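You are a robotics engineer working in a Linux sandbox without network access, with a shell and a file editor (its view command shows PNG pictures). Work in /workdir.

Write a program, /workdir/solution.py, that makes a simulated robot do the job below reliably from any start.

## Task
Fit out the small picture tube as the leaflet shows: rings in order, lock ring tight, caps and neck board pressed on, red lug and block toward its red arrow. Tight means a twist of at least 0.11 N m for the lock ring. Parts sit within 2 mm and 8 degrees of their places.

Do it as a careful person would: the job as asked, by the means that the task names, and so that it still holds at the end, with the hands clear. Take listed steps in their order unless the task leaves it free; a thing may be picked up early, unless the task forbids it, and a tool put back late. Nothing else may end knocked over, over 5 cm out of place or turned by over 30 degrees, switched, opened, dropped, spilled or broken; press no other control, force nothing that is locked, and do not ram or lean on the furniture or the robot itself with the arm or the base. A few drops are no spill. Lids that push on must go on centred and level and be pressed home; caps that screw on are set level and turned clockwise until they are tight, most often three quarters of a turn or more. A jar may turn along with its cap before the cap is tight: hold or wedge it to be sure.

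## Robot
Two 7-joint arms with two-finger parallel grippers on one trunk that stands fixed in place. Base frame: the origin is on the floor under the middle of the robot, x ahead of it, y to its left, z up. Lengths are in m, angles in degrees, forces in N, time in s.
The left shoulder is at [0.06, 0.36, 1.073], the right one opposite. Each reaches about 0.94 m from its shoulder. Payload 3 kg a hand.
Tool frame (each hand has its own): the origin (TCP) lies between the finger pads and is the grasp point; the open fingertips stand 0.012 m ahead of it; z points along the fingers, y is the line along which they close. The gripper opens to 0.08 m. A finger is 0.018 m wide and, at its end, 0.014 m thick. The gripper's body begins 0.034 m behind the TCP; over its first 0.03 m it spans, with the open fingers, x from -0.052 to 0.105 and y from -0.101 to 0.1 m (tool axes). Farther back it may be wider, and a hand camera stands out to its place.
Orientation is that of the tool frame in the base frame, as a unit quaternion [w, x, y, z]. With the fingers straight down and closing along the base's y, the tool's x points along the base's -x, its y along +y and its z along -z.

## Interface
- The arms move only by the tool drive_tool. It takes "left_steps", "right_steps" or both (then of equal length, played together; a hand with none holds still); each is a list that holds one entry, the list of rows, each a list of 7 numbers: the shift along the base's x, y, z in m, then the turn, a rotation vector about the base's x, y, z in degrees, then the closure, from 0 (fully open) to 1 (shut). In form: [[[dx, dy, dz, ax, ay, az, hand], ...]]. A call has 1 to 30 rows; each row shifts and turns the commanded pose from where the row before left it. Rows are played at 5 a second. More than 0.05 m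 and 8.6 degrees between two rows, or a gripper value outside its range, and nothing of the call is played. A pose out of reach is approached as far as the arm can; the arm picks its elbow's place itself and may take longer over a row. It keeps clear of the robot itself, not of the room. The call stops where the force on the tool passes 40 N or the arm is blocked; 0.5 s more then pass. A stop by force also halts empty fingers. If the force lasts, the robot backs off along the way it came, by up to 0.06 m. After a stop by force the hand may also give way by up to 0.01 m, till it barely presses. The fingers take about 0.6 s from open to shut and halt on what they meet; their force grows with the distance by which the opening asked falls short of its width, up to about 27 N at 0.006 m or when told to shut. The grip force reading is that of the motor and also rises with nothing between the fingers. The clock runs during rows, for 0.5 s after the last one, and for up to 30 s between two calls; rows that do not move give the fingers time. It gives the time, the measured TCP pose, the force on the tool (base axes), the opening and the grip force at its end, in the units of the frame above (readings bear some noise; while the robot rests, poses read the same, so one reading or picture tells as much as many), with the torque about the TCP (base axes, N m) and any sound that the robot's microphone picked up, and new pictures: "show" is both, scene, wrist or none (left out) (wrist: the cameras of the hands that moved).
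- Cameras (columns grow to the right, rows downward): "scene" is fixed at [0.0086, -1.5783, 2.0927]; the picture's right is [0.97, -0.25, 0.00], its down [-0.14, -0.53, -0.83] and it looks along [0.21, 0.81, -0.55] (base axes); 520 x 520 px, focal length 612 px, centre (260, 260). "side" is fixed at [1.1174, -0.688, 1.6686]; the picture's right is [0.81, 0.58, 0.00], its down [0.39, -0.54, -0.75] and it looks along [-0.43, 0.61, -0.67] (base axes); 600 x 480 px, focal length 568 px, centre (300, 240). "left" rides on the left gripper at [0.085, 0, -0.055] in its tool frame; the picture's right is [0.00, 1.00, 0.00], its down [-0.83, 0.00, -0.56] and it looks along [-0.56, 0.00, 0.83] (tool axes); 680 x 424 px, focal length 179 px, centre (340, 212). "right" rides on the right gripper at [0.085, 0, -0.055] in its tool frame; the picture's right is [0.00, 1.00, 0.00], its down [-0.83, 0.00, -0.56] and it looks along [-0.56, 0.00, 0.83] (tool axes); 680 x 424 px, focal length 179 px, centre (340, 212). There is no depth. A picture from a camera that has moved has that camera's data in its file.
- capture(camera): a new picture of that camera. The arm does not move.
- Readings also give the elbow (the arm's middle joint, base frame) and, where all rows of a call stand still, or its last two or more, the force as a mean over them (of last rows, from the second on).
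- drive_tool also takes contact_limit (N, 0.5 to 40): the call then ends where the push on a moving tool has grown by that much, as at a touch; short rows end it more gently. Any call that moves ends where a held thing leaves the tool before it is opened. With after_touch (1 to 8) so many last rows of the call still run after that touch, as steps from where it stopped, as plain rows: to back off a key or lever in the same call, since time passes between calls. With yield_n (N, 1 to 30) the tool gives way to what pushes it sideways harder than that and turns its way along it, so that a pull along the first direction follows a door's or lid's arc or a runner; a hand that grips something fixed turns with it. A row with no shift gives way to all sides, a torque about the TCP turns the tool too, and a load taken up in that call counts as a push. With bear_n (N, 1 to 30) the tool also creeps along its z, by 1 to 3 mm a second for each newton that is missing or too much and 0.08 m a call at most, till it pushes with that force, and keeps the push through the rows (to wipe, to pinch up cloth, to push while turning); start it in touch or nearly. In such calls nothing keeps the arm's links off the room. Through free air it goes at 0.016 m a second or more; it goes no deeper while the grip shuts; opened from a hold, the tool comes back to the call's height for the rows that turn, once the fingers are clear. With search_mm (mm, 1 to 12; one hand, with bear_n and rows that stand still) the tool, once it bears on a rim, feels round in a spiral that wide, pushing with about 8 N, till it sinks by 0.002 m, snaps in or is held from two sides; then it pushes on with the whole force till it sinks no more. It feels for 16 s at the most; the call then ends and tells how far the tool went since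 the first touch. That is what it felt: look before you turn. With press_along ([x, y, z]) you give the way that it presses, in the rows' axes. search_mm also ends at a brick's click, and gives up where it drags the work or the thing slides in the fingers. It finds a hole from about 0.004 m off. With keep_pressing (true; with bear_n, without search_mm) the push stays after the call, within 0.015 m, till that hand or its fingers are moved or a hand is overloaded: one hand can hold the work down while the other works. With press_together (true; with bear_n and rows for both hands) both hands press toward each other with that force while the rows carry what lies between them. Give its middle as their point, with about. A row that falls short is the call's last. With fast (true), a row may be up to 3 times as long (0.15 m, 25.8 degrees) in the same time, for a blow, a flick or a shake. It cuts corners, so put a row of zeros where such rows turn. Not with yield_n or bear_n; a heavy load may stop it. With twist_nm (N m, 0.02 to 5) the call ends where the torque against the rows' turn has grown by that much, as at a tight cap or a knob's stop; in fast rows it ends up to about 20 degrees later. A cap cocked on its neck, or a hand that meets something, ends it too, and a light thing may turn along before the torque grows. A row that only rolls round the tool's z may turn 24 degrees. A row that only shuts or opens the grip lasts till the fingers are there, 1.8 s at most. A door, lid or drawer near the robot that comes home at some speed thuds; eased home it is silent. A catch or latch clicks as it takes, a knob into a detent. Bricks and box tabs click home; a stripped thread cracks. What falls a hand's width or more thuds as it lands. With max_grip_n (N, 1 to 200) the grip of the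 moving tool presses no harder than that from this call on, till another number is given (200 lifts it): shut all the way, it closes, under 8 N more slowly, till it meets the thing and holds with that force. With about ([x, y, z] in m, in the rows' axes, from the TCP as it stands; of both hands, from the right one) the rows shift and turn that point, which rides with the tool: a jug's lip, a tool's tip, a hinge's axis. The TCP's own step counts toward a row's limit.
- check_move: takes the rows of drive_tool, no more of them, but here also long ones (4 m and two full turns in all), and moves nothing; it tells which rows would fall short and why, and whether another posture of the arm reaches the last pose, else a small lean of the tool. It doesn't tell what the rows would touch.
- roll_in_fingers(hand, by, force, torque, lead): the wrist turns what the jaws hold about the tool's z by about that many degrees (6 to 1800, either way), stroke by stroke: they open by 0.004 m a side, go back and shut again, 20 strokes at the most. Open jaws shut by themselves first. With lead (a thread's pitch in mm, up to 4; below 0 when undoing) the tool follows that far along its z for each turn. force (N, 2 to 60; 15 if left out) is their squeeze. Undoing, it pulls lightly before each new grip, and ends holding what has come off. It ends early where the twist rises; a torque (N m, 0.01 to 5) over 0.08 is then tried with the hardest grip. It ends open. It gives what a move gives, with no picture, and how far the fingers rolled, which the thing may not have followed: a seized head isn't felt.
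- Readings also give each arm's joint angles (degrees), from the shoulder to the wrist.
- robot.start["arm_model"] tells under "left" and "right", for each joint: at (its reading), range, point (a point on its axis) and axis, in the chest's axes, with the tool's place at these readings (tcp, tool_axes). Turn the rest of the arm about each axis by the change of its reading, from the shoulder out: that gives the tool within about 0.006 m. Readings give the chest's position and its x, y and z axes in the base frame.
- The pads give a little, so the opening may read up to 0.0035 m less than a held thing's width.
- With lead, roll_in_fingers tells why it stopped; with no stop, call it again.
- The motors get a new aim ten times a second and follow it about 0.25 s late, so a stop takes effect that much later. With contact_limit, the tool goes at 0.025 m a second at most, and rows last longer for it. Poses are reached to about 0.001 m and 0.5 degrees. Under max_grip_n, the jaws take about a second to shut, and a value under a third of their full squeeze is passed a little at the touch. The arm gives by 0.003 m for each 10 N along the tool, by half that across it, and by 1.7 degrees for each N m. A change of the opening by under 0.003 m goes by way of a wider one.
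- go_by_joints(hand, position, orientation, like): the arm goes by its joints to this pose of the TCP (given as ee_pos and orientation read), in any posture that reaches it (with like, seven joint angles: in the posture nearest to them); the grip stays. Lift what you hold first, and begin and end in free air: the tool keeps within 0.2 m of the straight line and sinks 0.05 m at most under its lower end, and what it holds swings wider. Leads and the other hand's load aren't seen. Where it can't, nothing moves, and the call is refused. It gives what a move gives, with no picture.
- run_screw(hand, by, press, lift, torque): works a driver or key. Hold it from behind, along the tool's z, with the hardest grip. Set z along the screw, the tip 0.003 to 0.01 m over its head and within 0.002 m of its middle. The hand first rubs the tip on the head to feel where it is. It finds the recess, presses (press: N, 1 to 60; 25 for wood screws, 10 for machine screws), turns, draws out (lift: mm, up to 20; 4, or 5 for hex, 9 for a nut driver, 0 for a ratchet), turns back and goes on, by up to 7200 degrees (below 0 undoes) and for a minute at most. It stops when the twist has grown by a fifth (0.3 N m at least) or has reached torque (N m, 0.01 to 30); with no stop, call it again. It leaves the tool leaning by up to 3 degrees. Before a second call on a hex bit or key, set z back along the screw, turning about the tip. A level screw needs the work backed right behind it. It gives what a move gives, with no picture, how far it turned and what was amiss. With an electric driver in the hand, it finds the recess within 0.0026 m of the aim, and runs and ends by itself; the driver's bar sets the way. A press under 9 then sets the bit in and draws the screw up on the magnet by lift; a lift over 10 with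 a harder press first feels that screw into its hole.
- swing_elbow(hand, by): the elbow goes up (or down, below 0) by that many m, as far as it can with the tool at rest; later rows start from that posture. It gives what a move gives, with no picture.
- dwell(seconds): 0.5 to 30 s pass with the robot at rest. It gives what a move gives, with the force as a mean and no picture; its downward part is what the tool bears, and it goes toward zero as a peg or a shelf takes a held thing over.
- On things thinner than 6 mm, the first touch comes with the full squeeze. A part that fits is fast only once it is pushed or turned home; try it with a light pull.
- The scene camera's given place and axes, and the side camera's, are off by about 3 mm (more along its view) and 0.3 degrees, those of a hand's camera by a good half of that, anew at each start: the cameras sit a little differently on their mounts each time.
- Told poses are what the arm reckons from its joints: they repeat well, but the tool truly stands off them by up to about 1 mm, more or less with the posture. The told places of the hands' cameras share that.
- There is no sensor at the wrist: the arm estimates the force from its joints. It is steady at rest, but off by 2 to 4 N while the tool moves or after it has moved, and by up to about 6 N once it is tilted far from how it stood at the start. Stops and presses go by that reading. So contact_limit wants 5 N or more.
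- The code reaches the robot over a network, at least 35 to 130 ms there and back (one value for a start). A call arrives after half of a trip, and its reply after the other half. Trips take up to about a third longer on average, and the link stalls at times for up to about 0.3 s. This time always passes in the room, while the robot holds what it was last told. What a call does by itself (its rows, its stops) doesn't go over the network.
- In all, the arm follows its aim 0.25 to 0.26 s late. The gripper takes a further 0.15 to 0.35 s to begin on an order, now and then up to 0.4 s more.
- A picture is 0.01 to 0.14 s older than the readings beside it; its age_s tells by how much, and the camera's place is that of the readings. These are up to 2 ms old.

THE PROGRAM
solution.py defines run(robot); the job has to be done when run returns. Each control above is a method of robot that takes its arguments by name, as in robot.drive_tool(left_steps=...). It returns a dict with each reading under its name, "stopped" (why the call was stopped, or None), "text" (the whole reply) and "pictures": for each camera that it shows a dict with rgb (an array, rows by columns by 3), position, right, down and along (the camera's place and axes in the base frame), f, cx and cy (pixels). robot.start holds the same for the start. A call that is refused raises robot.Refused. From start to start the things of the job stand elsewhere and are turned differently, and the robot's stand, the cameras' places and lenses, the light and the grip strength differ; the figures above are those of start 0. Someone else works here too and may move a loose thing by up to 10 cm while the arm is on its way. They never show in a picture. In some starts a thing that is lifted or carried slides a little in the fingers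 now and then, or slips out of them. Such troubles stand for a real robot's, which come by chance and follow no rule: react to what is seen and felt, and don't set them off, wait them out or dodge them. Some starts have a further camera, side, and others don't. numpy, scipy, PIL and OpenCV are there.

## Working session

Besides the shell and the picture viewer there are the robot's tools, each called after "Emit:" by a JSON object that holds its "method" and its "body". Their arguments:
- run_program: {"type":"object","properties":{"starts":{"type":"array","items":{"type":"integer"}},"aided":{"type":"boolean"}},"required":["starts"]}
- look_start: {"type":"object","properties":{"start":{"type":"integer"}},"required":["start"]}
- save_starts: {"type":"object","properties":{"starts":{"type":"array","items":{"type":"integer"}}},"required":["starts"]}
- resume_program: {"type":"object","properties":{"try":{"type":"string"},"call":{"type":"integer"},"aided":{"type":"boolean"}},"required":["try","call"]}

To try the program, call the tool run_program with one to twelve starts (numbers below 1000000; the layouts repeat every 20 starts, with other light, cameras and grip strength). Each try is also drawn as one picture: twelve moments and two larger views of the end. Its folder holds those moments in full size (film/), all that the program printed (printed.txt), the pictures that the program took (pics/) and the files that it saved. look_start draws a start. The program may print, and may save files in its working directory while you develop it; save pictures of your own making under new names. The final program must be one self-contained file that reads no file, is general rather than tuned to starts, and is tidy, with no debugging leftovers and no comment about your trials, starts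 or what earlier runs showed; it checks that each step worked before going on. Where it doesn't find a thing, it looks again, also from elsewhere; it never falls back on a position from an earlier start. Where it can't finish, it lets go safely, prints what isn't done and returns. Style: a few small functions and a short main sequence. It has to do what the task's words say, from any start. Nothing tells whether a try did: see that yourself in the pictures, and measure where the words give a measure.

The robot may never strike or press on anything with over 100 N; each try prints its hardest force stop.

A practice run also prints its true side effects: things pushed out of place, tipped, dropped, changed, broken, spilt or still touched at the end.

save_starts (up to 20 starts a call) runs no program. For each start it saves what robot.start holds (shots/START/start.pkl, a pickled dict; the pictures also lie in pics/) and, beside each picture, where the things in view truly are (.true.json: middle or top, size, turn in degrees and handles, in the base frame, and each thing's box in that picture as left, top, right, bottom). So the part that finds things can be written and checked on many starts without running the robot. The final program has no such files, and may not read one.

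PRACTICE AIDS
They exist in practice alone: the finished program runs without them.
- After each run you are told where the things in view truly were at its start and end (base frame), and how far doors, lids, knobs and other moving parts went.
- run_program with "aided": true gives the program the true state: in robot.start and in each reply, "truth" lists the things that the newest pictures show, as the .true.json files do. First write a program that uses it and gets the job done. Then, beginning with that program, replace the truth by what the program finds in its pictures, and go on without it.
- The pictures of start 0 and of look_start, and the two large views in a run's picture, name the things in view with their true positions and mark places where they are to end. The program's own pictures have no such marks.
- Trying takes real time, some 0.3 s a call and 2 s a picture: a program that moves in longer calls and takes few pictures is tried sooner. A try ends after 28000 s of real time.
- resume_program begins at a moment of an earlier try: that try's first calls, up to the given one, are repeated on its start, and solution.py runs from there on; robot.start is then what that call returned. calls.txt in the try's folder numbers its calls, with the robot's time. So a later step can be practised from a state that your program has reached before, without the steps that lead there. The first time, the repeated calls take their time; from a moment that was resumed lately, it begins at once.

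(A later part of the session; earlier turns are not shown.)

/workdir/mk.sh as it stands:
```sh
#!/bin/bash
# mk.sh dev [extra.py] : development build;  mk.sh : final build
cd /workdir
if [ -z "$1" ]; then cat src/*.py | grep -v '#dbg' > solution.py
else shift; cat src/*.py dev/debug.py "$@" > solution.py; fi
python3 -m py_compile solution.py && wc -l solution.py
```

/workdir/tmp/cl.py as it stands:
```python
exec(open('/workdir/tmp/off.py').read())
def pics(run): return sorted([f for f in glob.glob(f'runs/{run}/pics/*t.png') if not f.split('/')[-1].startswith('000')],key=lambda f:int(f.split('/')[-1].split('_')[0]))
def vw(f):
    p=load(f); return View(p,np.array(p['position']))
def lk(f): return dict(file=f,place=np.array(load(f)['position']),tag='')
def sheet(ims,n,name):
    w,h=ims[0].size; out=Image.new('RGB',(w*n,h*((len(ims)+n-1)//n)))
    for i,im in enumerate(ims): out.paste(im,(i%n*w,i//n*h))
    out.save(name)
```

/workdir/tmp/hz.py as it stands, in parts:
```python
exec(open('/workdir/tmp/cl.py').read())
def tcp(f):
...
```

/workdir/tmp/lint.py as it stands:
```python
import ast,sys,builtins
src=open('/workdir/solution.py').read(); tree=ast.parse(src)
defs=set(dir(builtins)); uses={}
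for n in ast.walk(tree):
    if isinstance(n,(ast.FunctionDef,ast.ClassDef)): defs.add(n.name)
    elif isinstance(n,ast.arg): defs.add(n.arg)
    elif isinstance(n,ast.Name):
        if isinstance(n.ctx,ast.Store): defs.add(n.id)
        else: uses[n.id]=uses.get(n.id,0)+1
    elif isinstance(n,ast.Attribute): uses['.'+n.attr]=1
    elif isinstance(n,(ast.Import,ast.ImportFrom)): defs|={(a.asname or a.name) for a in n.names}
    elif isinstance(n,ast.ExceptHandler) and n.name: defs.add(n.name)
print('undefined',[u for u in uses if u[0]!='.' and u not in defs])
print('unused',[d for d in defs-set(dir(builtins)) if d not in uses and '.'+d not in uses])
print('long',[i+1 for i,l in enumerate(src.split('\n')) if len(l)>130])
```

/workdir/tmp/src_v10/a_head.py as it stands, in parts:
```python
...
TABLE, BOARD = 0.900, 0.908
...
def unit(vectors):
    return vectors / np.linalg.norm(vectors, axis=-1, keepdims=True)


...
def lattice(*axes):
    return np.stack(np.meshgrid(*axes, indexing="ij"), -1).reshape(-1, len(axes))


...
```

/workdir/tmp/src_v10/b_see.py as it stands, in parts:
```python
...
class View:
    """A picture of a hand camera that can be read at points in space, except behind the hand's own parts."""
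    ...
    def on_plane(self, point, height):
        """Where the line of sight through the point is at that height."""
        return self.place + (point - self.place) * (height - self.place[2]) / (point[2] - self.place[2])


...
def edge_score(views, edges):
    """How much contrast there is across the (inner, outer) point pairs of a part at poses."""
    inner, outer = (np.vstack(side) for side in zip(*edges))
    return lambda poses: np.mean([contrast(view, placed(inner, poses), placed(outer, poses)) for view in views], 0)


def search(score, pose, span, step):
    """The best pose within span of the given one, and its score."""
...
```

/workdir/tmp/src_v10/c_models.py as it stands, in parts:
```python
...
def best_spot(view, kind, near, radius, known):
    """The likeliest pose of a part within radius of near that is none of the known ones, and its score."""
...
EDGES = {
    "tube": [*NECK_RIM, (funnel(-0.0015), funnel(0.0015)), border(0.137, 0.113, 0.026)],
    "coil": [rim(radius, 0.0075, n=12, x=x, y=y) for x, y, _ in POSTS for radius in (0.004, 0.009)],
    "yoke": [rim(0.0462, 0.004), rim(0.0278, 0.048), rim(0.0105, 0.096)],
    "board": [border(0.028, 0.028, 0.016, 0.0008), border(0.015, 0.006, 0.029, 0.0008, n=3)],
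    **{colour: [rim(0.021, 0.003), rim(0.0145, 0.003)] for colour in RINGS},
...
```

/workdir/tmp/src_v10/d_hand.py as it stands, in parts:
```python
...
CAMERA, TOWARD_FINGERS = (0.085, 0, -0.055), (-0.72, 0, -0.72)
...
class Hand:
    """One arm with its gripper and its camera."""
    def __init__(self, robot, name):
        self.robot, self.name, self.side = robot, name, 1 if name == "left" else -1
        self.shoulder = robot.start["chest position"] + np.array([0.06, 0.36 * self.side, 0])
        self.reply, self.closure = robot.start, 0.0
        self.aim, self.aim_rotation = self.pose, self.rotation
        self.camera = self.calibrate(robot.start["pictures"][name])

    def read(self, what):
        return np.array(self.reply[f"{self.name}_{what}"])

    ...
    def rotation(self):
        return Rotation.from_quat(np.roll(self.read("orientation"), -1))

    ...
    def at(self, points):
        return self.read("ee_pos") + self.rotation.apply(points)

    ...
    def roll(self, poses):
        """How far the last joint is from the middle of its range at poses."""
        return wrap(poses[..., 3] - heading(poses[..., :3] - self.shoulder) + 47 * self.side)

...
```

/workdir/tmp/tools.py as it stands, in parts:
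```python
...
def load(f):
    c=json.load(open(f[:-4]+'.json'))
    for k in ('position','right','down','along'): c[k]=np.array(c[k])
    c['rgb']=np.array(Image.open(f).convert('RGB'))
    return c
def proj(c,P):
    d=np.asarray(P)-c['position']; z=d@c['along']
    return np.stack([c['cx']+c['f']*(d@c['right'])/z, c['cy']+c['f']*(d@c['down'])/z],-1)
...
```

View /workdir/tmp/cmp.png

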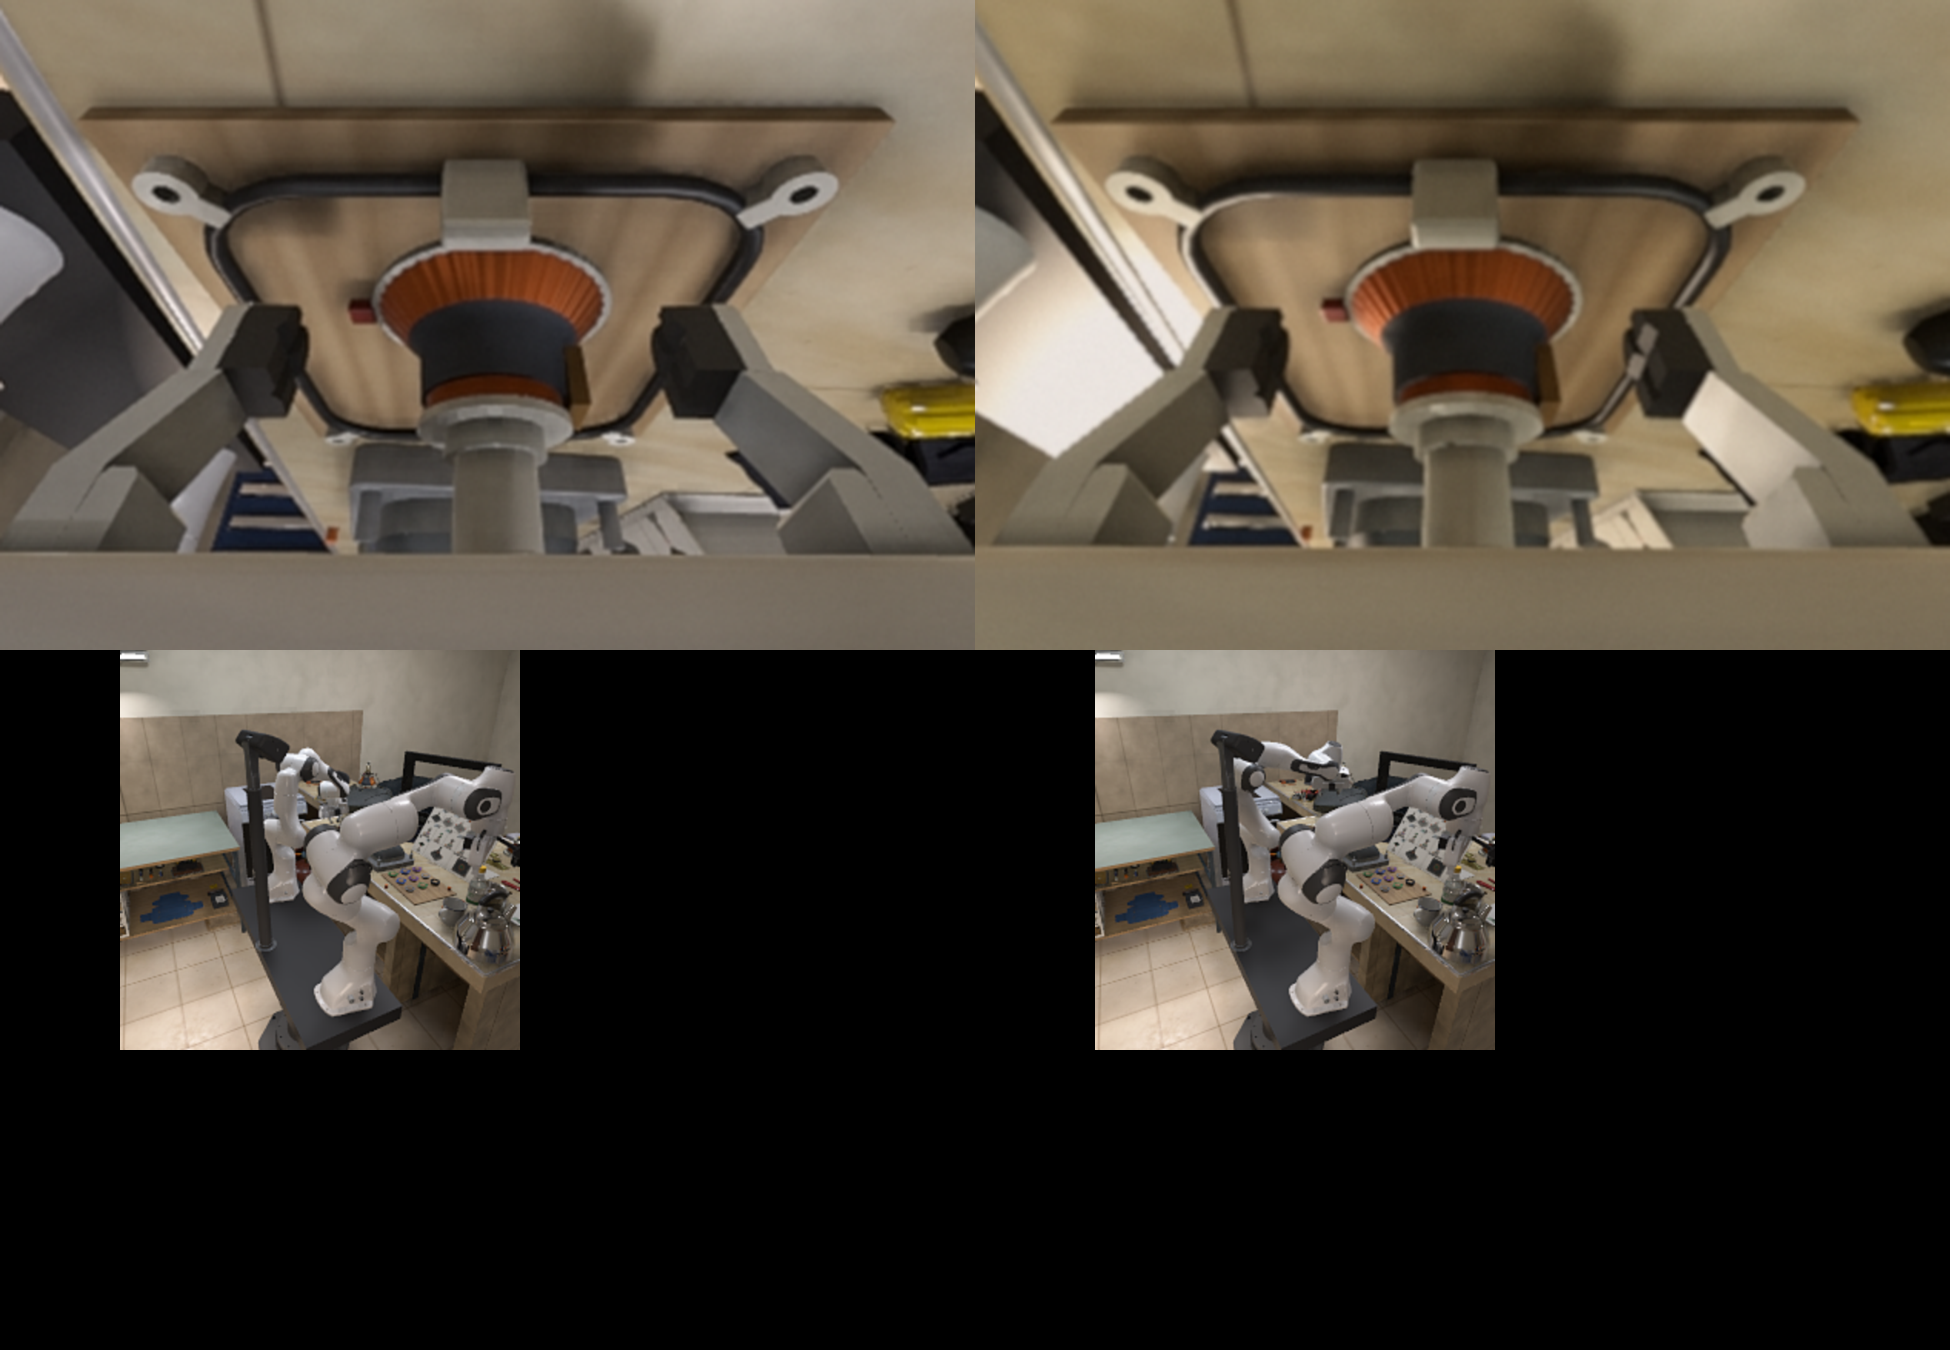

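```bash
cd /workdir; sed -n 37,89p src/d_hand.py; cat tmp/off.py | head -30; cat > tmp/cf.py <<'E'
exec(open('/workdir/tmp/cl.py').read())
from multiprocessing import Pool
jobs=[]
for run in sorted(glob.glob('runs/03[367]_*')):
    p=pics(run.split('/')[1])
    idx=[i for i,f in enumerate(p[:9 if not run.endswith('150') else 99]) if load(f)['position'][2]<1.05 and i>0]
    for i in idx[:(1 if not run.endswith('150') else 15 if '037' in run else 0)]: jobs.append((run,p[i-1],p[i]))
def one(j):
    run,a,b=j; views=[vw(a),vw(b)]
    near=views[1].place[:2]
    rough,s=best_spot(views[0],'coil',near,0.24,[])
    out=[]
    for h in (TABLE,BOARD):
        start=np.array([*views[0].on_plane(rough[:3],h),*rough[3:]])
        pose,sc=search(edge_score(views,EDGES['coil']),start,(0.005,0.005,0,2,0),(0.001,0.001,1,1,1))
        p2,s2=search(edge_score(views[-1:],EDGES['coil']),pose,(0.001,0.001,0,0,0),(0.0005,0.0005,1,1,1))
        out.append('%.3f: %s %.2f %.2f'%(h,np.round(p2[[0,1,3]],4),sc,s2))
    return run[5:],b[-12:-9],np.round(rough[[0,1,3]],4),*out
with Pool(8) as P:
    for r in P.imap(one,jobs): print(*r)
E
timeout 100 python3 tmp/cf.py
```

```text
def rotation_at(pose):
    return Rotation.from_matrix(turned(pose)) * DOWN


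class Hand:
    """One arm with its gripper and its camera."""

    def __init__(self, robot, name):
        self.robot, self.name, self.side = robot, name, 1 if name == "left" else -1
        self.shoulder = robot.start["chest position"] + np.array([0.06, 0.36 * self.side, 0])
        self.reply, self.closure = robot.start, 0.0
        self.aim, self.aim_rotation = self.pose, self.rotation
        self.camera = self.calibrate(robot.start["pictures"][name])

    def read(self, what):
        return np.array(self.reply[f"{self.name}_{what}"])

    @property
    def rotation(self):
        return Rotation.from_quat(np.roll(self.read("orientation"), -1))

    @property
    def pose(self):
        yaw, dip, _ = (self.rotation * DOWN).as_euler("ZYX", degrees=True)
        return self.unwound(np.array([*self.read("ee_pos"), yaw, -dip]))

    def at(self, points):
        return self.read("ee_pos") + self.rotation.apply(points)

    def calibrate(self, picture):
        """Where the camera sits on the tool, going by where it shows the rims of the finger pads."""
        view = View(picture, self.at(CAMERA))
        y = self.read("finger_gap") / 2 + 0.0091
        seam = np.vstack([lattice([0.009], [y], np.linspace(-0.0023, 0.0107, 8)),
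                          lattice(np.linspace(-0.007, 0.007, 8), [y], [-0.0043])])
        pad, finger = (self.at(np.vstack([side, side * (1, -1, 1)])) for side in (seam - (0, 0.0006, 0), seam + (0, 0.0006, 0)))
        grey = view.rgb.mean(2)
        shift, _ = search(lambda d: (view.read(grey, finger - d[:, None]) - view.read(grey, pad - d[:, None])).mean(1),
                          np.zeros(3), [0.007] * 3, [0.0008] * 3)
        return CAMERA + self.rotation.inv().apply(shift)

    def call(self, control, **arguments):
        try:
            self.reply = getattr(self.robot, control)(**arguments)
        except self.robot.Refused as refusal:
            raise Trouble(f"the robot refused: {refusal}")
        debug_reply(self, control, arguments)  #dbg

    def look(self):
        self.call("dwell", seconds=0.5)
        reply = self.robot.capture(camera=self.name)
        debug_look(self, reply)  #dbg
        return View(reply["pictures"][self.name], self.at(self.camera), map(self.at, in_view(self.read("finger_gap"))))
import sys,pickle,glob,time,json; sys.path.insert(0,'/workdir/tmp')
from PIL import Image, ImageDraw
exec(''.join(l for f in sorted(glob.glob('/workdir/src/*.py')) for l in open(f) if '#dbg' not in l))
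from tools import load,row,top,proj
np.set_printoptions(precision=4,suppress=True,linewidth=200)
NAMES = {"fallen board": "neck", "tube": "tube", "coil": "coil", "yoke": "yoke", "board": "neck", "cap": "cap", "grey": "spacer", "black": "lock", "purple": "magnet", "green": "magnet", "blue": "magnet"}
def looks(run):
    L=pickle.load(open(run+'/looks.pkl','rb'))
    fs=sorted([f for f in glob.glob(run+'/pics/*t.png') if not f.split('/')[-1].startswith('000')],key=lambda f:int(f.split('/')[-1].split('_')[0]))
    fs=fs[len(fs)-len(L):]
    for l,f in zip(L,fs): l['file']=f
    return L
def mkview(l):
    return View(load(l['file']),l['place'],l['own'])
def draw(l,sets=(),crop=None,scale=1):
    c=load(l['file']); c['position']=l['place']
    im=Image.fromarray(c['rgb'])
    if crop is None: crop=(0,0,680,424)
    elif len(crop)==2:
        u,v=proj(c,np.array(crop[0])); r=crop[1]; crop=(int(u-r),int(v-r),int(u+r),int(v+r))
    im=im.crop(crop); im=im.resize((int(im.width*scale),int(im.height*scale)),Image.BICUBIC); d=ImageDraw.Draw(im)
    for P,col in zip(sets,['cyan','yellow','magenta','lime']*9):
        for u,v in (proj(c,P)-crop[:2])*scale: d.ellipse([u-1,v-1,u+1,v+1],fill=col)
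    d.text((2,2),l['file'].split('/')[-3][4:]+' '+l['file'].split('/')[-1][:5]+' '+l['tag'],fill='yellow')
    return im
033_start120 056 [  0.721    0.4122 -89.5   ] 0.900: [  0.7239   0.4081 -91.5   ] 0.15 0.15 0.908: [  0.7234   0.4116 -90.5   ] 0.19 0.19
033_start121 060 [ 0.7274  0.5651 88.25  ] 0.900: [ 0.7315  0.5686 88.2188] 0.18 0.17 0.908: [ 0.7278  0.5655 88.1562] 0.31 0.27
033_start124 055 [ 0.6712  0.5717 87.25  ] 0.900: [ 0.6759  0.5656 85.125 ] 0.17 0.19 0.908: [ 0.6715  0.5708 87.125 ] 0.23 0.24
033_start125 062 [  0.7135   0.5624 -87.125 ] 0.900: [  0.7193   0.5583 -88.9375] 0.19 0.21 0.908: [  0.714    0.5629 -87.    ] 0.30 0.29
033_start131 055 [ 0.6754  0.4886 88.625 ] 0.900: [ 0.6811  0.4831 86.5312] 0.16 0.19 0.908: [ 0.676   0.4878 88.5   ] 0.23 0.24
033_start132 057 [  0.6227   0.5311 -85.    ] 0.900: [  0.6229   0.5252 -84.3125] 0.22 0.21 0.908: [  0.6202   0.5309 -84.8125] 0.31 0.28
033_start133 057 [  0.5651   0.5255 -87.125 ] 0.900: [  0.5685   0.5225 -88.9375] 0.17 0.20 0.908: [  0.5652   0.5268 -87.0938] 0.23 0.21
033_start134 057 [  0.5157   0.5386 -86.125 ] 0.900: [  0.5207   0.5355 -87.9688] 0.18 0.21 0.908: [  0.5174   0.5396 -86.0625] 0.28 0.26
033_start136 053 [ 0.7293  0.4733 89.875 ] 0.900: [ 0.7339  0.468  87.9375] 0.21 0.23 0.908: [ 0.731   0.4728 89.5938] 0.27 0.24
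033_start137 058 [  0.6249   0.5198 -85.    ] 0.900: [  0.6304   0.52   -85.4688] 0.17 0.15 0.908: [  0.6251   0.521  -85.    ] 0.27 0.25
033_start139 062 [  0.6594   0.4537 -86.25  ] 0.900: [  0.6628   0.4485 -88.0625] 0.20 0.22 0.908: [  0.6604   0.4528 -86.3125] 0.28 0.22
036_start142 056 [  0.5128   0.4654 -88.    ] 0.900: [  0.5148   0.4593 -87.4375] 0.18 0.19 0.908: [  0.514    0.4646 -88.0312] 0.28 0.21
036_start146 056 [ 0.6135  0.5773 89.625 ] 0.900: [ 0.6178  0.5712 87.5625] 0.21 0.24 0.908: [ 0.6148  0.5761 89.375 ] 0.28 0.25
036_start147 061 [ 0.623   0.6336 83.875 ] 0.900: [ 0.6261  0.6362 84.6875] 0.17 0.17 0.908: [ 0.6238  0.634  84.0312] 0.30 0.29
036_start148 058 [ 0.5798  0.4978 88.75  ] 0.900: [ 0.585   0.4952 88.3125] 0.17 0.16 0.908: [ 0.5793  0.496  88.75  ] 0.24 0.26
036_start155 062 [  0.685    0.4362 -89.875 ] 0.900: [  0.6897   0.4326 -91.9688] 0.17 0.21 0.908: [  0.6855   0.437  -89.9375] 0.29 0.27
036_start157 058 [  0.6227   0.5191 -85.125 ] 0.900: [  0.6208   0.5155 -84.3125] 0.18 0.16 0.908: [  0.6231   0.5169 -85.1875] 0.30 0.32
036_start158 058 [  0.6187   0.5417 -84.125 ] 0.900: [  0.623    0.5409 -84.8438] 0.20 0.17 0.908: [  0.6197   0.5408 -84.0938] 0.32 0.26
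036_start159 064 [  0.6636   0.4511 -86.5   ] 0.900: [  0.6588   0.4486 -85.5625] 0.15 0.15 0.908: [  0.6654   0.4508 -86.7188] 0.20 0.21
036_start160 058 [  0.7189   0.412  -89.625 ] 0.900: [  0.716    0.4072 -87.7188] 0.21 0.22 0.908: [  0.7202   0.4119 -89.75  ] 0.37 0.35
036_start165 056 [  0.7113   0.5647 -87.25  ] 0.900: [  0.7158   0.5604 -88.8125] 0.18 0.20 0.908: [  0.7114   0.5648 -87.0938] 0.28 0.28
037_start150 057 [  0.5232   0.5416 -82.5   ] 0.900: [  0.5194   0.5377 -80.5938] 0.17 0.21 0.908: [  0.5236   0.5429 -82.5312] 0.26 0.24
037_start150 073 [  0.5233   0.5419 -82.625 ] 0.900: [  0.5181   0.5363 -81.1562] 0.18 0.21 0.908: [  0.5234   0.5428 -82.5938] 0.26 0.23
037_start150 089 [  0.523    0.5417 -82.625 ] 0.900: [  0.529    0.5386 -84.5625] 0.16 0.19 0.908: [  0.5232   0.5426 -82.5625] 0.25 0.22
037_start150 104 [  0.523   0.542 -82.625] 0.900: [  0.5198   0.538  -80.5938] 0.17 0.20 0.908: [  0.5234   0.5432 -82.625 ] 0.27 0.25
037_start150 120 [  0.5233   0.5418 -82.625 ] 0.900: [  0.5185   0.5402 -82.125 ] 0.17 0.15 0.908: [  0.5233   0.5429 -82.5625] 0.27 0.23
037_start150 135 [  0.523    0.5419 -82.625 ] 0.900: [  0.529    0.5387 -84.5625] 0.17 0.20 0.908: [  0.5231   0.5428 -82.5938] 0.27 0.24
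037_start150 163 [  0.5233   0.5418 -82.625 ] 0.900: [  0.5289   0.5385 -84.625 ] 0.17 0.19 0.908: [  0.5233   0.5428 -82.5938] 0.27 0.23
037_start150 178 [  0.5229   0.542  -82.5   ] 0.900: [  0.5187   0.5395 -82.1562] 0.17 0.15 0.908: [  0.5234   0.5426 -82.5312] 0.27 0.23
037_start150 192 [  0.5233   0.5417 -82.5   ] 0.900: [  0.529    0.5384 -84.5312] 0.17 0.20 0.908: [  0.5231   0.543  -82.5625] 0.28 0.24
037_start150 206 [  0.5234   0.542  -82.625 ] 0.900: [  0.5288   0.539  -84.6875] 0.16 0.19 0.908: [  0.5234   0.5431 -82.5938] 0.27 0.23
037_start150 234 [  0.5228   0.5416 -82.625 ] 0.900: [  0.5179   0.5365 -81.1875] 0.18 0.21 0.908: [  0.5229   0.5429 -82.5938] 0.24 0.23
037_start150 261 [  0.5225   0.5419 -82.5   ] 0.900: [  0.5235   0.5369 -81.1562] 0.18 0.15 0.908: [  0.523    0.5429 -82.5   ] 0.25 0.22
037_start150 288 [  0.523    0.5419 -82.5   ] 0.900: [  0.5181   0.5372 -81.375 ] 0.19 0.23 0.908: [  0.5232   0.5428 -82.5938] 0.27 0.26
037_start150 312 [  0.523    0.5421 -82.625 ] 0.900: [  0.5183   0.5406 -81.6875] 0.17 0.16 0.908: [  0.5234   0.5429 -82.5   ] 0.24 0.21
037_start150 336 [  0.5189   0.5409 -82.5   ] 0.900: [  0.5118   0.5469 -83.5312] 0.19 0.23 0.908: [  0.5194   0.5423 -82.5938] 0.28 0.27
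037_start155 062 [  0.6848   0.436  -89.875 ] 0.900: [  0.6896   0.4333 -92.0625] 0.17 0.20 0.908: [  0.6856   0.4372 -89.9375] 0.29 0.28
037_start161 048 [ 0.7294  0.564  88.5   ] 0.900: [ 0.7333  0.5595 86.8125] 0.21 0.23 0.908: [ 0.7286  0.5646 88.5625] 0.23 0.21
037_start163 052 [  0.6711   0.6074 -86.75  ] 0.900: [  0.669    0.6034 -86.3125] 0.17 0.18 0.908: [  0.6717   0.6083 -86.5938] 0.24 0.24
037_start164 055 [ 0.6717  0.5695 87.75  ] 0.900: [ 0.6695  0.5656 88.2188] 0.20 0.17 0.908: [ 0.6729  0.5678 87.4375] 0.31 0.28
037_start167 060 [ 0.6243  0.631  83.625 ] 0.900: [ 0.6185  0.638  82.6562] 0.19 0.23 0.908: [ 0.6243  0.6307 83.6875] 0.35 0.33
037_start170 058 [  0.5224   0.541  -82.75  ] 0.900: [  0.5265   0.5389 -83.375 ] 0.15 0.15 0.908: [  0.5234   0.5401 -82.7812] 0.25 0.23
037_start172 059 [  0.6196   0.5302 -84.625 ] 0.900: [  0.6253   0.5273 -85.125 ] 0.18 0.16 0.908: [  0.6218   0.529  -84.7812] 0.29 0.27
037_start173 058 [  0.564    0.5251 -87.125 ] 0.900: [  0.5679   0.5208 -89.3125] 0.16 0.18 0.908: [  0.5642   0.5247 -87.25  ] 0.24 0.23
037_start175 057 [ 0.6867  0.4398 90.125 ] 0.900: [ 0.6895  0.4359 87.9688] 0.21 0.23 0.908: [ 0.6849  0.44   90.0625] 0.30 0.35
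037_start176 053 [  0.7309   0.4736 -90.125 ] 0.900: [  0.7307   0.4676 -90.375 ] 0.18 0.18 0.908: [  0.7315   0.4732 -89.9062] 0.27 0.25
```

```bash
cd /workdir; ls shots | tr '\n' ' '; cat > tmp/cal.py <<'E'
exec(open('/workdir/tmp/cl.py').read())
from multiprocessing import Pool
class R: pass
def one(d):
    r=R(); r.start=pickle.load(open(d+'/start.pkl','rb')); out=[]
    for n in ('left','right'):
        h=Hand(r,n); told=h.rotation.inv().apply(np.array(r.start['pictures'][n]['position'])-h.read('ee_pos'))
        out+= [np.round(1000*(h.camera-CAMERA),1),np.round(1000*(told-CAMERA),1)]
    return d[6:],*out
with Pool(8) as P:
    for r in P.imap(one,sorted(glob.glob('shots/*'),key=lambda d:int(d[6:]))): print(*r)
E
timeout 100 python3 tmp/cal.py
```

```text
0 1 10 11 12 13 14 15 150 16 17 170 18 19 2 20 21 22 23 24 25 26 27 28 29 3 30 31 32 33 34 35 36 37 38 39 4 40 41 42 43 44 45 46 47 48 49 5 50 51 52 53 54 55 56 57 58 59 6 7 8 9 0 [1.6 0.1 2.5] [-0.3  0.3 -0.1] [-0.4  0.2  2.8] [-0.  -1.1  0.8]
1 [ 0.2 -1.4  1.3] [0.2 0.6 0.2] [ 0.2 -0.4 -2.6] [-0.9 -0.4  0.6]
2 [-2.  -1.7  4.2] [-0.  -0.6  0. ] [-0.2 -0.7  0.5] [1.  0.5 0.8]
3 [ 2.1 -1.1  2.1] [ 0.5 -0.2  0.1] [0.8 1.6 1.9] [0.3 0.5 0.7]
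4 [ 1.1 -0.2  1.3] [-0.5  0.5  0.2] [1.3 0.1 1.4] [-0.2 -0.9  0.8]
5 [-1.9 -0.1  4. ] [0.4 0.6 0. ] [ 0.4 -0.6 -0.1] [-0.8 -0.3  0.6]
6 [ 1.8 -1.2  1.6] [0.1 0.6 0. ] [-0.3  1.5 -1.2] [-0.8 -1.   0.9]
7 [-0.1  0.1  2.8] [ 0.5 -0.5 -0.2] [-0.9  0.3 -0.9] [0.5 0.6 0.4]
8 [ 1.  -0.2 -1.1] [-0.6 -0.5  0. ] [ 0.9 -0.6  1.6] [ 1.1 -0.3  1. ]
9 [-1.4 -2.  -1.2] [ 0.6 -0.1  0.3] [-1.2  0.4  0.2] [-0.7  1.1  0.9]
10 [-1.9  0.7  2.1] [ 0.  -0.3 -0. ] [ 0.  -0.4  0. ] [0.6 0.4 0.5]
11 [ 1.5 -0.5  2.4] [-0.5  0.7 -0.2] [ 0.   0.9 -1.3] [ 0.4 -0.7  0.5]
12 [ 1.2 -0.9  1.8] [ 0.1 -0.4  0.2] [-0.5  2.1  3.1] [0.9 0.1 0.5]
13 [-0.1 -0.2  1.4] [-0.   0.6  0.1] [ 3.9  0.5 -1.3] [-1.  -0.6  0.6]
14 [-0.1  0.3  1.4] [ 0.5  0.2 -0.1] [ 0.  -2.1  0.8] [-0.7 -0.1  0.4]
15 [0.6 1.7 2.2] [0.2 0.4 0.1] [ 2.3  0.3 -3.9] [-0.9 -0.5  0.9]
16 [ 2.1  0.8 -0.9] [ 0.4 -0.6 -0.4] [-0.4  0.7  1.3] [-0.2  0.4  0.6]
17 [1.8 0.  2.2] [0.2 0.7 0.1] [-2.8 -0.   2.4] [-1.  -0.3  0.8]
18 [ 2.  -1.1  1.2] [ 0.4 -0.2 -0. ] [-0.5  0.9 -0.9] [0.7 0.9 0.7]
19 [ 0.9 -0.  -1.3] [-0.3 -0.4 -0. ] [ 1.6 -1.7 -1.6] [0.9 0.1 0.6]
20 [ 3.4  1.9 -3.3] [0.5 0.1 0.3] [-0.5 -0.9  1.6] [-1.2  0.2  0.7]
21 [-1.4  0.9  0.1] [0.4 0.2 0.3] [ 2.7  1.  -0.4] [-0.8  0.2  0.9]
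22 [-0.6 -1.9 -2. ] [-0.4 -0.1  0.3] [-0.7  0.8  0.2] [ 1.  -0.9  1.1]
23 [ 0.9  1.3 -2.6] [ 0.6  0.  -0.3] [0.9 0.4 1.3] [-0.7  0.6  0.9]
24 [ 1.2  2.  -1.6] [ 0.2 -0.7  0.1] [ 0.4  0.2 -2.1] [0.9 1.1 1. ]
25 [ 0.7  2.2 -1.1] [ 0.  -0.3  0. ] [-0.9  0.4 -1.3] [1.1 0.4 0.5]
26 [ 1.  -0.7 -0.1] [-0.3  0.2  0.1] [ 0.4  1.  -2.6] [ 0.  -1.   0.8]
27 [0.3 2.2 0.7] [-0.4 -0.4 -0.1] [ 2.   0.7 -0.4] [ 0.9 -0.5  0.7]
28 [-1.8 -1.3  1.9] [-0.4 -0.3  0.1] [ 0.5 -2.5 -2. ] [ 1.  -0.4  0.5]
29 [-2.4  0.7  0. ] [-0.1 -0.5  0.2] [-1.6  0.8  0.2] [1.1 0.4 0.9]
30 [-0.3  0.2  1.6] [ 0.1  0.4 -0.2] [-0.9  0.2 -1.8] [-1.2 -0.5  1. ]
31 [ 1.1  1.1 -1.3] [ 0.1 -0.6 -0. ] [ 1.1  0.2 -0.3] [0.7 1.  0.7]
32 [1.4 0.3 0.7] [0.5 0.5 0.1] [ 1.4 -2.3 -0.5] [-1.1 -0.2  0.9]
33 [-0.7  0.6  1.5] [-0.7 -0.1  0.2] [-1.3 -0.2  2.8] [ 0.7 -1.1  1. ]
34 [-1.2 -0.2  0.7] [-0.3  0.   0. ] [-1.1  0.6  1.7] [ 0.4 -0.8  0.6]
35 [-0.4  0.8  0.1] [-0.2 -0.5  0.1] [-1.3  0.   0.5] [1.  0.1 0.4]
36 [ 1.6 -0.3  0.1] [-0.4  0.4  0.2] [-0.4  0.7 -2.4] [ 0.2 -0.8  0.9]
37 [ 1.9  1.7 -0.6] [-0.5  0.5  0. ] [ 0.5  0.6 -0. ] [ 0.3 -1.1  0.9]
38 [-1.3 -0.4  3.6] [ 0.1 -0.6 -0.1] [-0.2 -1.   0.5] [1.  0.7 0.8]
39 [ 1.2 -1.7  0. ] [-0.4 -0.1  0.1] [-2.6 -1.1  4.1] [ 1.4 -0.4  1.1]
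40 [ 1.2 -2.   1.2] [-0.1 -0.1 -0. ] [-0.3  2.   0.3] [ 1.3 -0.2  0.7]
41 [-1.6 -0.5 -0.4] [ 0.6 -0.5  1. ] [ 0.4  3.3 -3.2] [1.2 0.2 1. ]
42 [-0.5 -0.1 -1.4] [0.6 0.2 0.1] [-2.  -0.6  2.7] [-1.   0.3  0.6]
43 [-0.8  0.1 -0.4] [-0.4 -0.1  0. ] [-1.1 -0.4  0.5] [ 1.2 -0.3  0.8]
44 [-0.9  0.8 -1.8] [-0.1 -0.4 -0.1] [ 1.1  1.2 -2.8] [0.5 1.  0.8]
45 [ 0.  -1.2  0.3] [ 0.5  0.3 -0.1] [-0.7 -0.4  3.2] [-0.9  0.2  0.7]
46 [-0.1  1.3 -2.1] [ 0.2  0.5 -0.1] [-0.3  0.4  0.7] [-1.  -0.5  0.8]
47 [1.3 0.1 2.1] [0.7 0.  0.3] [-1.   0.2  1.2] [-0.7  0.4  0.6]
48 [ 1.2 -1.8  2.3] [0.3 0.2 0.1] [-1.1  0.8  3.4] [-0.7  0.   0.6]
49 [-0.2 -1.   0.9] [-0.3  0.5  0.3] [-1.9  1.   1.2] [ 0.3 -1.2  0.5]
50 [-0.8 -2.2  1.8] [-0.5  0.1  0.1] [-0.8  2.6  0.3] [ 0.8 -0.7  0.8]
51 [ 1.5 -1.6 -1.2] [-0.4  0.2 -0.2] [-2.1 -0.8  3.9] [ 0.5 -0.8  0.9]
52 [ 2.9 -0.3 -3.9] [ 0.7 -0.4 -0. ] [ 1.  -0.5 -0.4] [-0.   1.2  0.9]
53 [-0.4 -0.7  2.6] [ 0.3  0.3 -0.2] [-0.5 -1.  -0.4] [-0.6 -0.4  0.6]
54 [ 0.9 -0.   0.2] [0.4 0.1 0.2] [-1.8  0.9  2.6] [-0.6  0.2  0.5]
55 [-1.   1.1 -0.6] [0.6 0.1 0.1] [-0.6  0.9  1.3] [-0.1  1.   1. ]
56 [-0.5  1.6  0.6] [-0.2  0.2  0.1] [ 0.5  1.2 -0.3] [ 0.4 -0.7  0.8]
57 [-1.1  0.7  2.9] [-0.6  0.2  0.2] [0.9 1.  2. ] [ 0.5 -0.8  0.7]
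58 [ 0.3  0.1 -0.8] [0.7 0.2 0.2] [-1.  -1.3  2.8] [-1.1  0.6  0.9]
59 [-3.  -1.   2.3] [-0.4  0.5 -0.1] [-2.2 -1.   2.8] [ 0.7 -1.1  0.9]
150 [-6.7 -5.   5. ] [ 0.6  0.5 -0.3] [-2.9  2.1  2.1] [-1.1  0.2  0.5]
170 [ 2.3 -1.8 -0.3] [ 0.3 -0.6  0.2] [ 0.1 -2.2  2.2] [0.6 1.  0.9]
```

```bash
cd /workdir; grep -n "def search" -A22 src/*.py | cut -d- -f3-; cat > tmp/cal2.py <<'E'
exec(open('/workdir/tmp/cl.py').read())
from multiprocessing import Pool
class R: pass
def parts(h,picture):
    view = View(picture, h.at(CAMERA))
    y = h.read("finger_gap") / 2 + 0.0091
    seam = np.vstack([lattice([0.009], [y], np.linspace(-0.0023, 0.0107, 8)), lattice(np.linspace(-0.007, 0.007, 8), [y], [-0.0043])])
    pad, finger = (h.at(np.vstack([side, side * (1, -1, 1)])) for side in (seam - (0, 0.0006, 0), seam + (0, 0.0006, 0)))
    return view,pad,finger
def variants(h,picture):
    view,pad,finger=parts(h,picture); grey=view.rgb.mean(2); light=np.log(grey+7)
    S={'old':lambda d:(view.read(grey, finger - d[:, None]) - view.read(grey, pad - d[:, None])).mean(1),
       'log':lambda d:(view.read(light, finger - d[:, None]) - view.read(light, pad - d[:, None])).mean(1)}
    out={}
    for k,s in S.items():
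        sh,sc=search(s,np.zeros(3),[0.007]*3,[0.0008]*3); out[k]=(h.rotation.inv().apply(sh)*1000,sc)
    sh,sc=search(S['old'],out['log'][0]@h.rotation.as_matrix().T/1000,[0.0008]*3,[0.0008]*3); out['both']=(h.rotation.inv().apply(sh)*1000,sc)
    return out
def one(d):
    r=R(); r.start=pickle.load(open(d+'/start.pkl','rb'))
    return [(d[6:],n,variants(Hand(r,n),r.start['pictures'][n])) for n in ('left','right')]
if __name__=='__main__':
    with Pool(8) as P: res=sum(P.map(one,sorted(glob.glob('shots/*'),key=lambda d:int(d[6:]))),[])
    for s,n,o in res:
        if np.abs(o['old'][0]-o['log'][0]).max()>1.0 or np.abs(o['old'][0]-o['both'][0]).max()>0.3: print(s,n,{k:(np.round(v[0],1),round(float(v[1]),2)) for k,v in o.items()})
    d=np.array([o['log'][0]-o['old'][0] for s,n,o in res if s!='150']); print(d.mean(0),d.std(0))
    ims=[]
    for s in (150,170):
        r=R(); r.start=pickle.load(open(f'shots/{s}/start.pkl','rb')); h=Hand(r,'left'); pic=r.start['pictures']['left']; o=variants(h,pic); view,pad,finger=parts(h,pic)
        im=Image.fromarray(pic['rgb']).crop((200,235,480,335)).resize((1680,600),Image.BICUBIC); dr=ImageDraw.Draw(im); c=dict(pic); c['position']=h.at(CAMERA)
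        for k,col in (('old','red'),('both','cyan')):
            for u,v in (proj(c,(pad+finger)/2-h.rotation.apply(o[k][0]/1000))-(200,235))*6: dr.ellipse([u-2,v-2,u+2,v+2],fill=col)
        ims.append(im)
    sheet(ims,1,'tmp/cal.png')
E
timeout 100 python3 tmp/cal2.py
```

```text
src/b_see.py:80:def search(score, pose, span, step):
    """The best pose within span of the given one, and its score."""
    span, step = np.array(span, float), np.array(step, float)
    for _ in range(6):
        grid = pose + lattice(*[d * np.arange(-round(s / d), round(s / d) + 1) for s, d in zip(span, step)])
        scores = np.concatenate([score(part) for part in np.array_split(grid, len(grid) // 4000 + 1)])
        pose, span, step = grid[scores.argmax()], step * (span > 0), step / 2
    return pose, scores.max()


def rim(radius, z, width=0.0007, **where):
    return circle(radius - width, z, **where), circle(radius + width, z, **where)


def near_rim(radius, z, n):
    """The half of a rim that faces along x."""
    return [points[points[:, 0] > 0.0001] for points in rim(radius, z, n=n)]


def flanks(radius, low, high, n, width=0.0007):
    """The two sides of an upright cylinder that is seen from along x."""
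    return [lattice([0], (-r, r), np.linspace(low, high, n)) for r in (radius - width, radius + width)]

53 left {'old': (array([-0.4, -0.7,  2.6]), 54.44), 'log': (array([-5.6, -4.2,  5.9]), 0.64), 'both': (array([-6. , -4.2,  6. ]), 51.47)}
[ 0.2291 -0.0361 -0.1307] [0.4999 0.3134 0.3158]
```

View /workdir/tmp/cal.png

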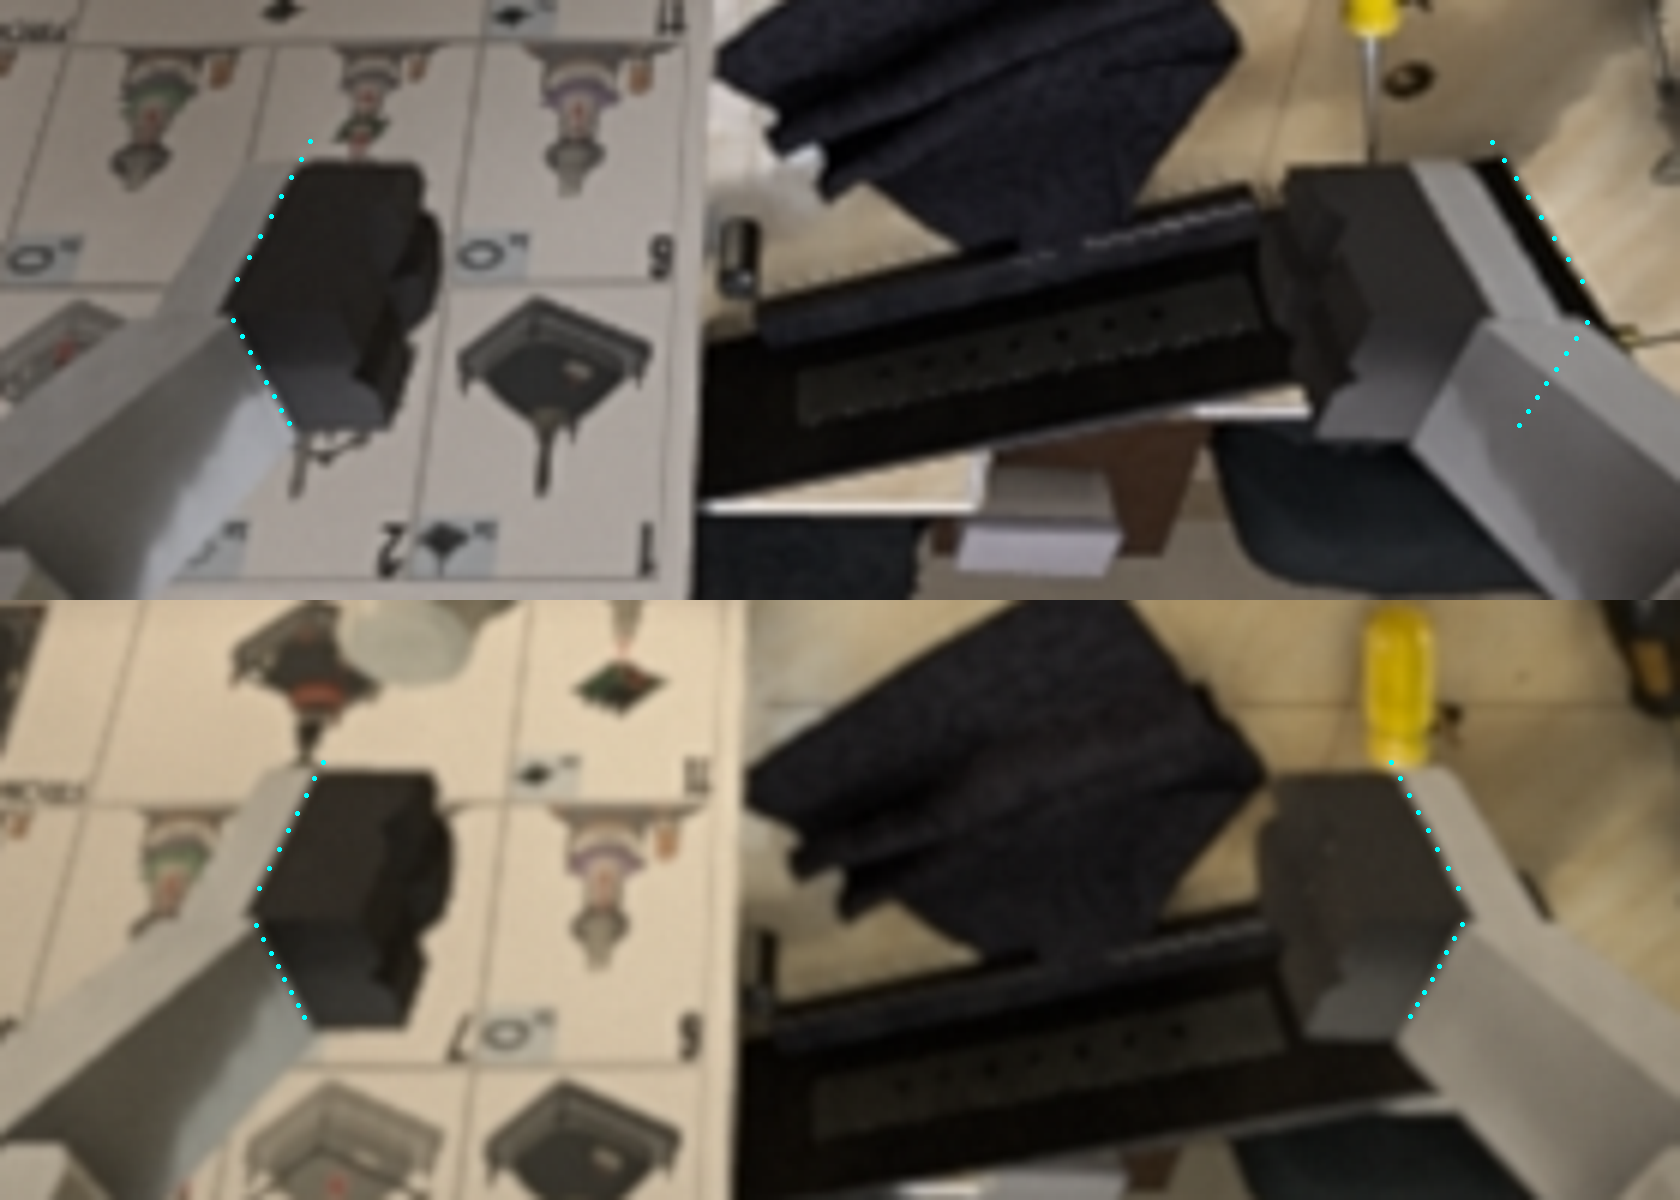

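```bash
cd /workdir; python3 - <<'E'
p='src/d_hand.py'; s=open(p).read()
old='''        grey = view.rgb.mean(2)
        shift, _ = search(lambda d: (view.read(grey, finger - d[:, None]) - view.read(grey, pad - d[:, None])).mean(1),
                          np.zeros(3), [0.007] * 3, [0.0008] * 3)
'''
new='''        grey = view.rgb.mean(2)

        def score(shifts):
            contrast = view.read(grey, finger - shifts[:, None]) - view.read(grey, pad - shifts[:, None])
            weakest_rim = contrast.reshape(-1, 4, 8).mean(2).min(1)
            return np.minimum(contrast.mean(1), 10 * weakest_rim)
        shift, _ = search(score, np.zeros(3), [0.007] * 3, [0.0008] * 3)
'''
assert old in s; open(p,'w').write(s.replace(old,new))
E
cat > tmp/cal3.py <<'E'
exec(open('/workdir/tmp/cal2.py').read().split("if __name__")[0])
def fake(d):
    st={'chest position':np.array([0,0,1.073]),'pictures':{}}
    for n in ('left','right'):
        p=load(f'{d}/pics/000_{n}.png'); st['pictures'][n]=p
        y,dn,a=(np.array(p[k]) for k in('right','down','along')); z=unit(-0.5592*dn+0.829*a); x=np.cross(y,z)
        Rm=Rotation.from_matrix(np.c_[x,y,z]); st[n+'_orientation']=np.roll(Rm.as_quat(),1); st[n+'_ee_pos']=np.array(p['position'])-Rm.apply(CAMERA); st[n+'_finger_gap']=0.0799
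    return st
def one(d):
    r=R(); r.start=pickle.load(open(d+'/start.pkl','rb')) if d.startswith('shots') else fake(d); out=[]
    for n in ('left','right'):
        h=Hand(r,n); pic=r.start['pictures'][n]; view,pad,finger=parts(h,pic); grey=view.rgb.mean(2)
        C=lambda d:view.read(grey, finger - d[:, None]) - view.read(grey, pad - d[:, None])
        sh,_=search(lambda d:C(d).mean(1),np.zeros(3),[0.007]*3,[0.0008]*3)
        c=C(h.rotation.apply(h.camera-CAMERA)[None]).reshape(4,8).mean(1)
        out.append((d,n,h.rotation.inv().apply(sh)*1000,(h.camera-CAMERA)*1000,c.min()/c.mean()))
    return out
runs={d.split('start')[1]:d for d in sorted(glob.glob('runs/*_start*')) if glob.glob(d+'/pics/000_left.png') and int(d.split('start')[1].split('_')[0])>=60}
with Pool(8) as P: res=sum(P.map(one,sorted(glob.glob('shots/*'))+list(runs.values())),[])
print(len(res),'calibrations; weakest rim share',np.sort([r[4] for r in res])[:8],'largest',np.abs([r[3] for r in res]).max(0))
for d,n,a,b,w in res:
    if np.abs(a-b).max()>1e-6: print(d,n,np.round(a,1),np.round(b,1),round(w,2))
E
timeout 100 python3 tmp/cal3.py
```

```text
254 calibrations; weakest rim share [0.0995 0.1911 0.1925 0.205  0.2925 0.3157 0.3345 0.3395] largest [3.8975 3.275  4.806 ]
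shots/150 left [-6.7 -5.   5. ] [-0.7 -1.2  1.1] 0.72
runs/036_start143 right [-0.5 -0.2  0.8] [-1.  -0.5  0.9] 0.1
runs/037_start150 left [-7.  -5.1  4.8] [-0.9 -1.3  1.1] 0.73
```

```bash
cd /workdir; ./mk.sh && python3 tmp/lint.py; diff solution.py tmp/solution_v10.py; cp solution.py tmp/solution_v11.py; ls runs | grep -E 'start(18|19)[0-9]'
```

```text
1549 solution.py
undefined []
unused ['__init__', '_', 'run']
long []
459,464c459,460
< 
<         def score(shifts):
<             contrast = view.read(grey, finger - shifts[:, None]) - view.read(grey, pad - shifts[:, None])
<             weakest_rim = contrast.reshape(-1, 4, 8).mean(2).min(1)
<             return np.minimum(contrast.mean(1), 10 * weakest_rim)
<         shift, _ = search(score, np.zeros(3), [0.007] * 3, [0.0008] * 3)
---
>         shift, _ = search(lambda d: (view.read(grey, finger - d[:, None]) - view.read(grey, pad - d[:, None])).mean(1),
>                           np.zeros(3), [0.007] * 3, [0.0008] * 3)
```

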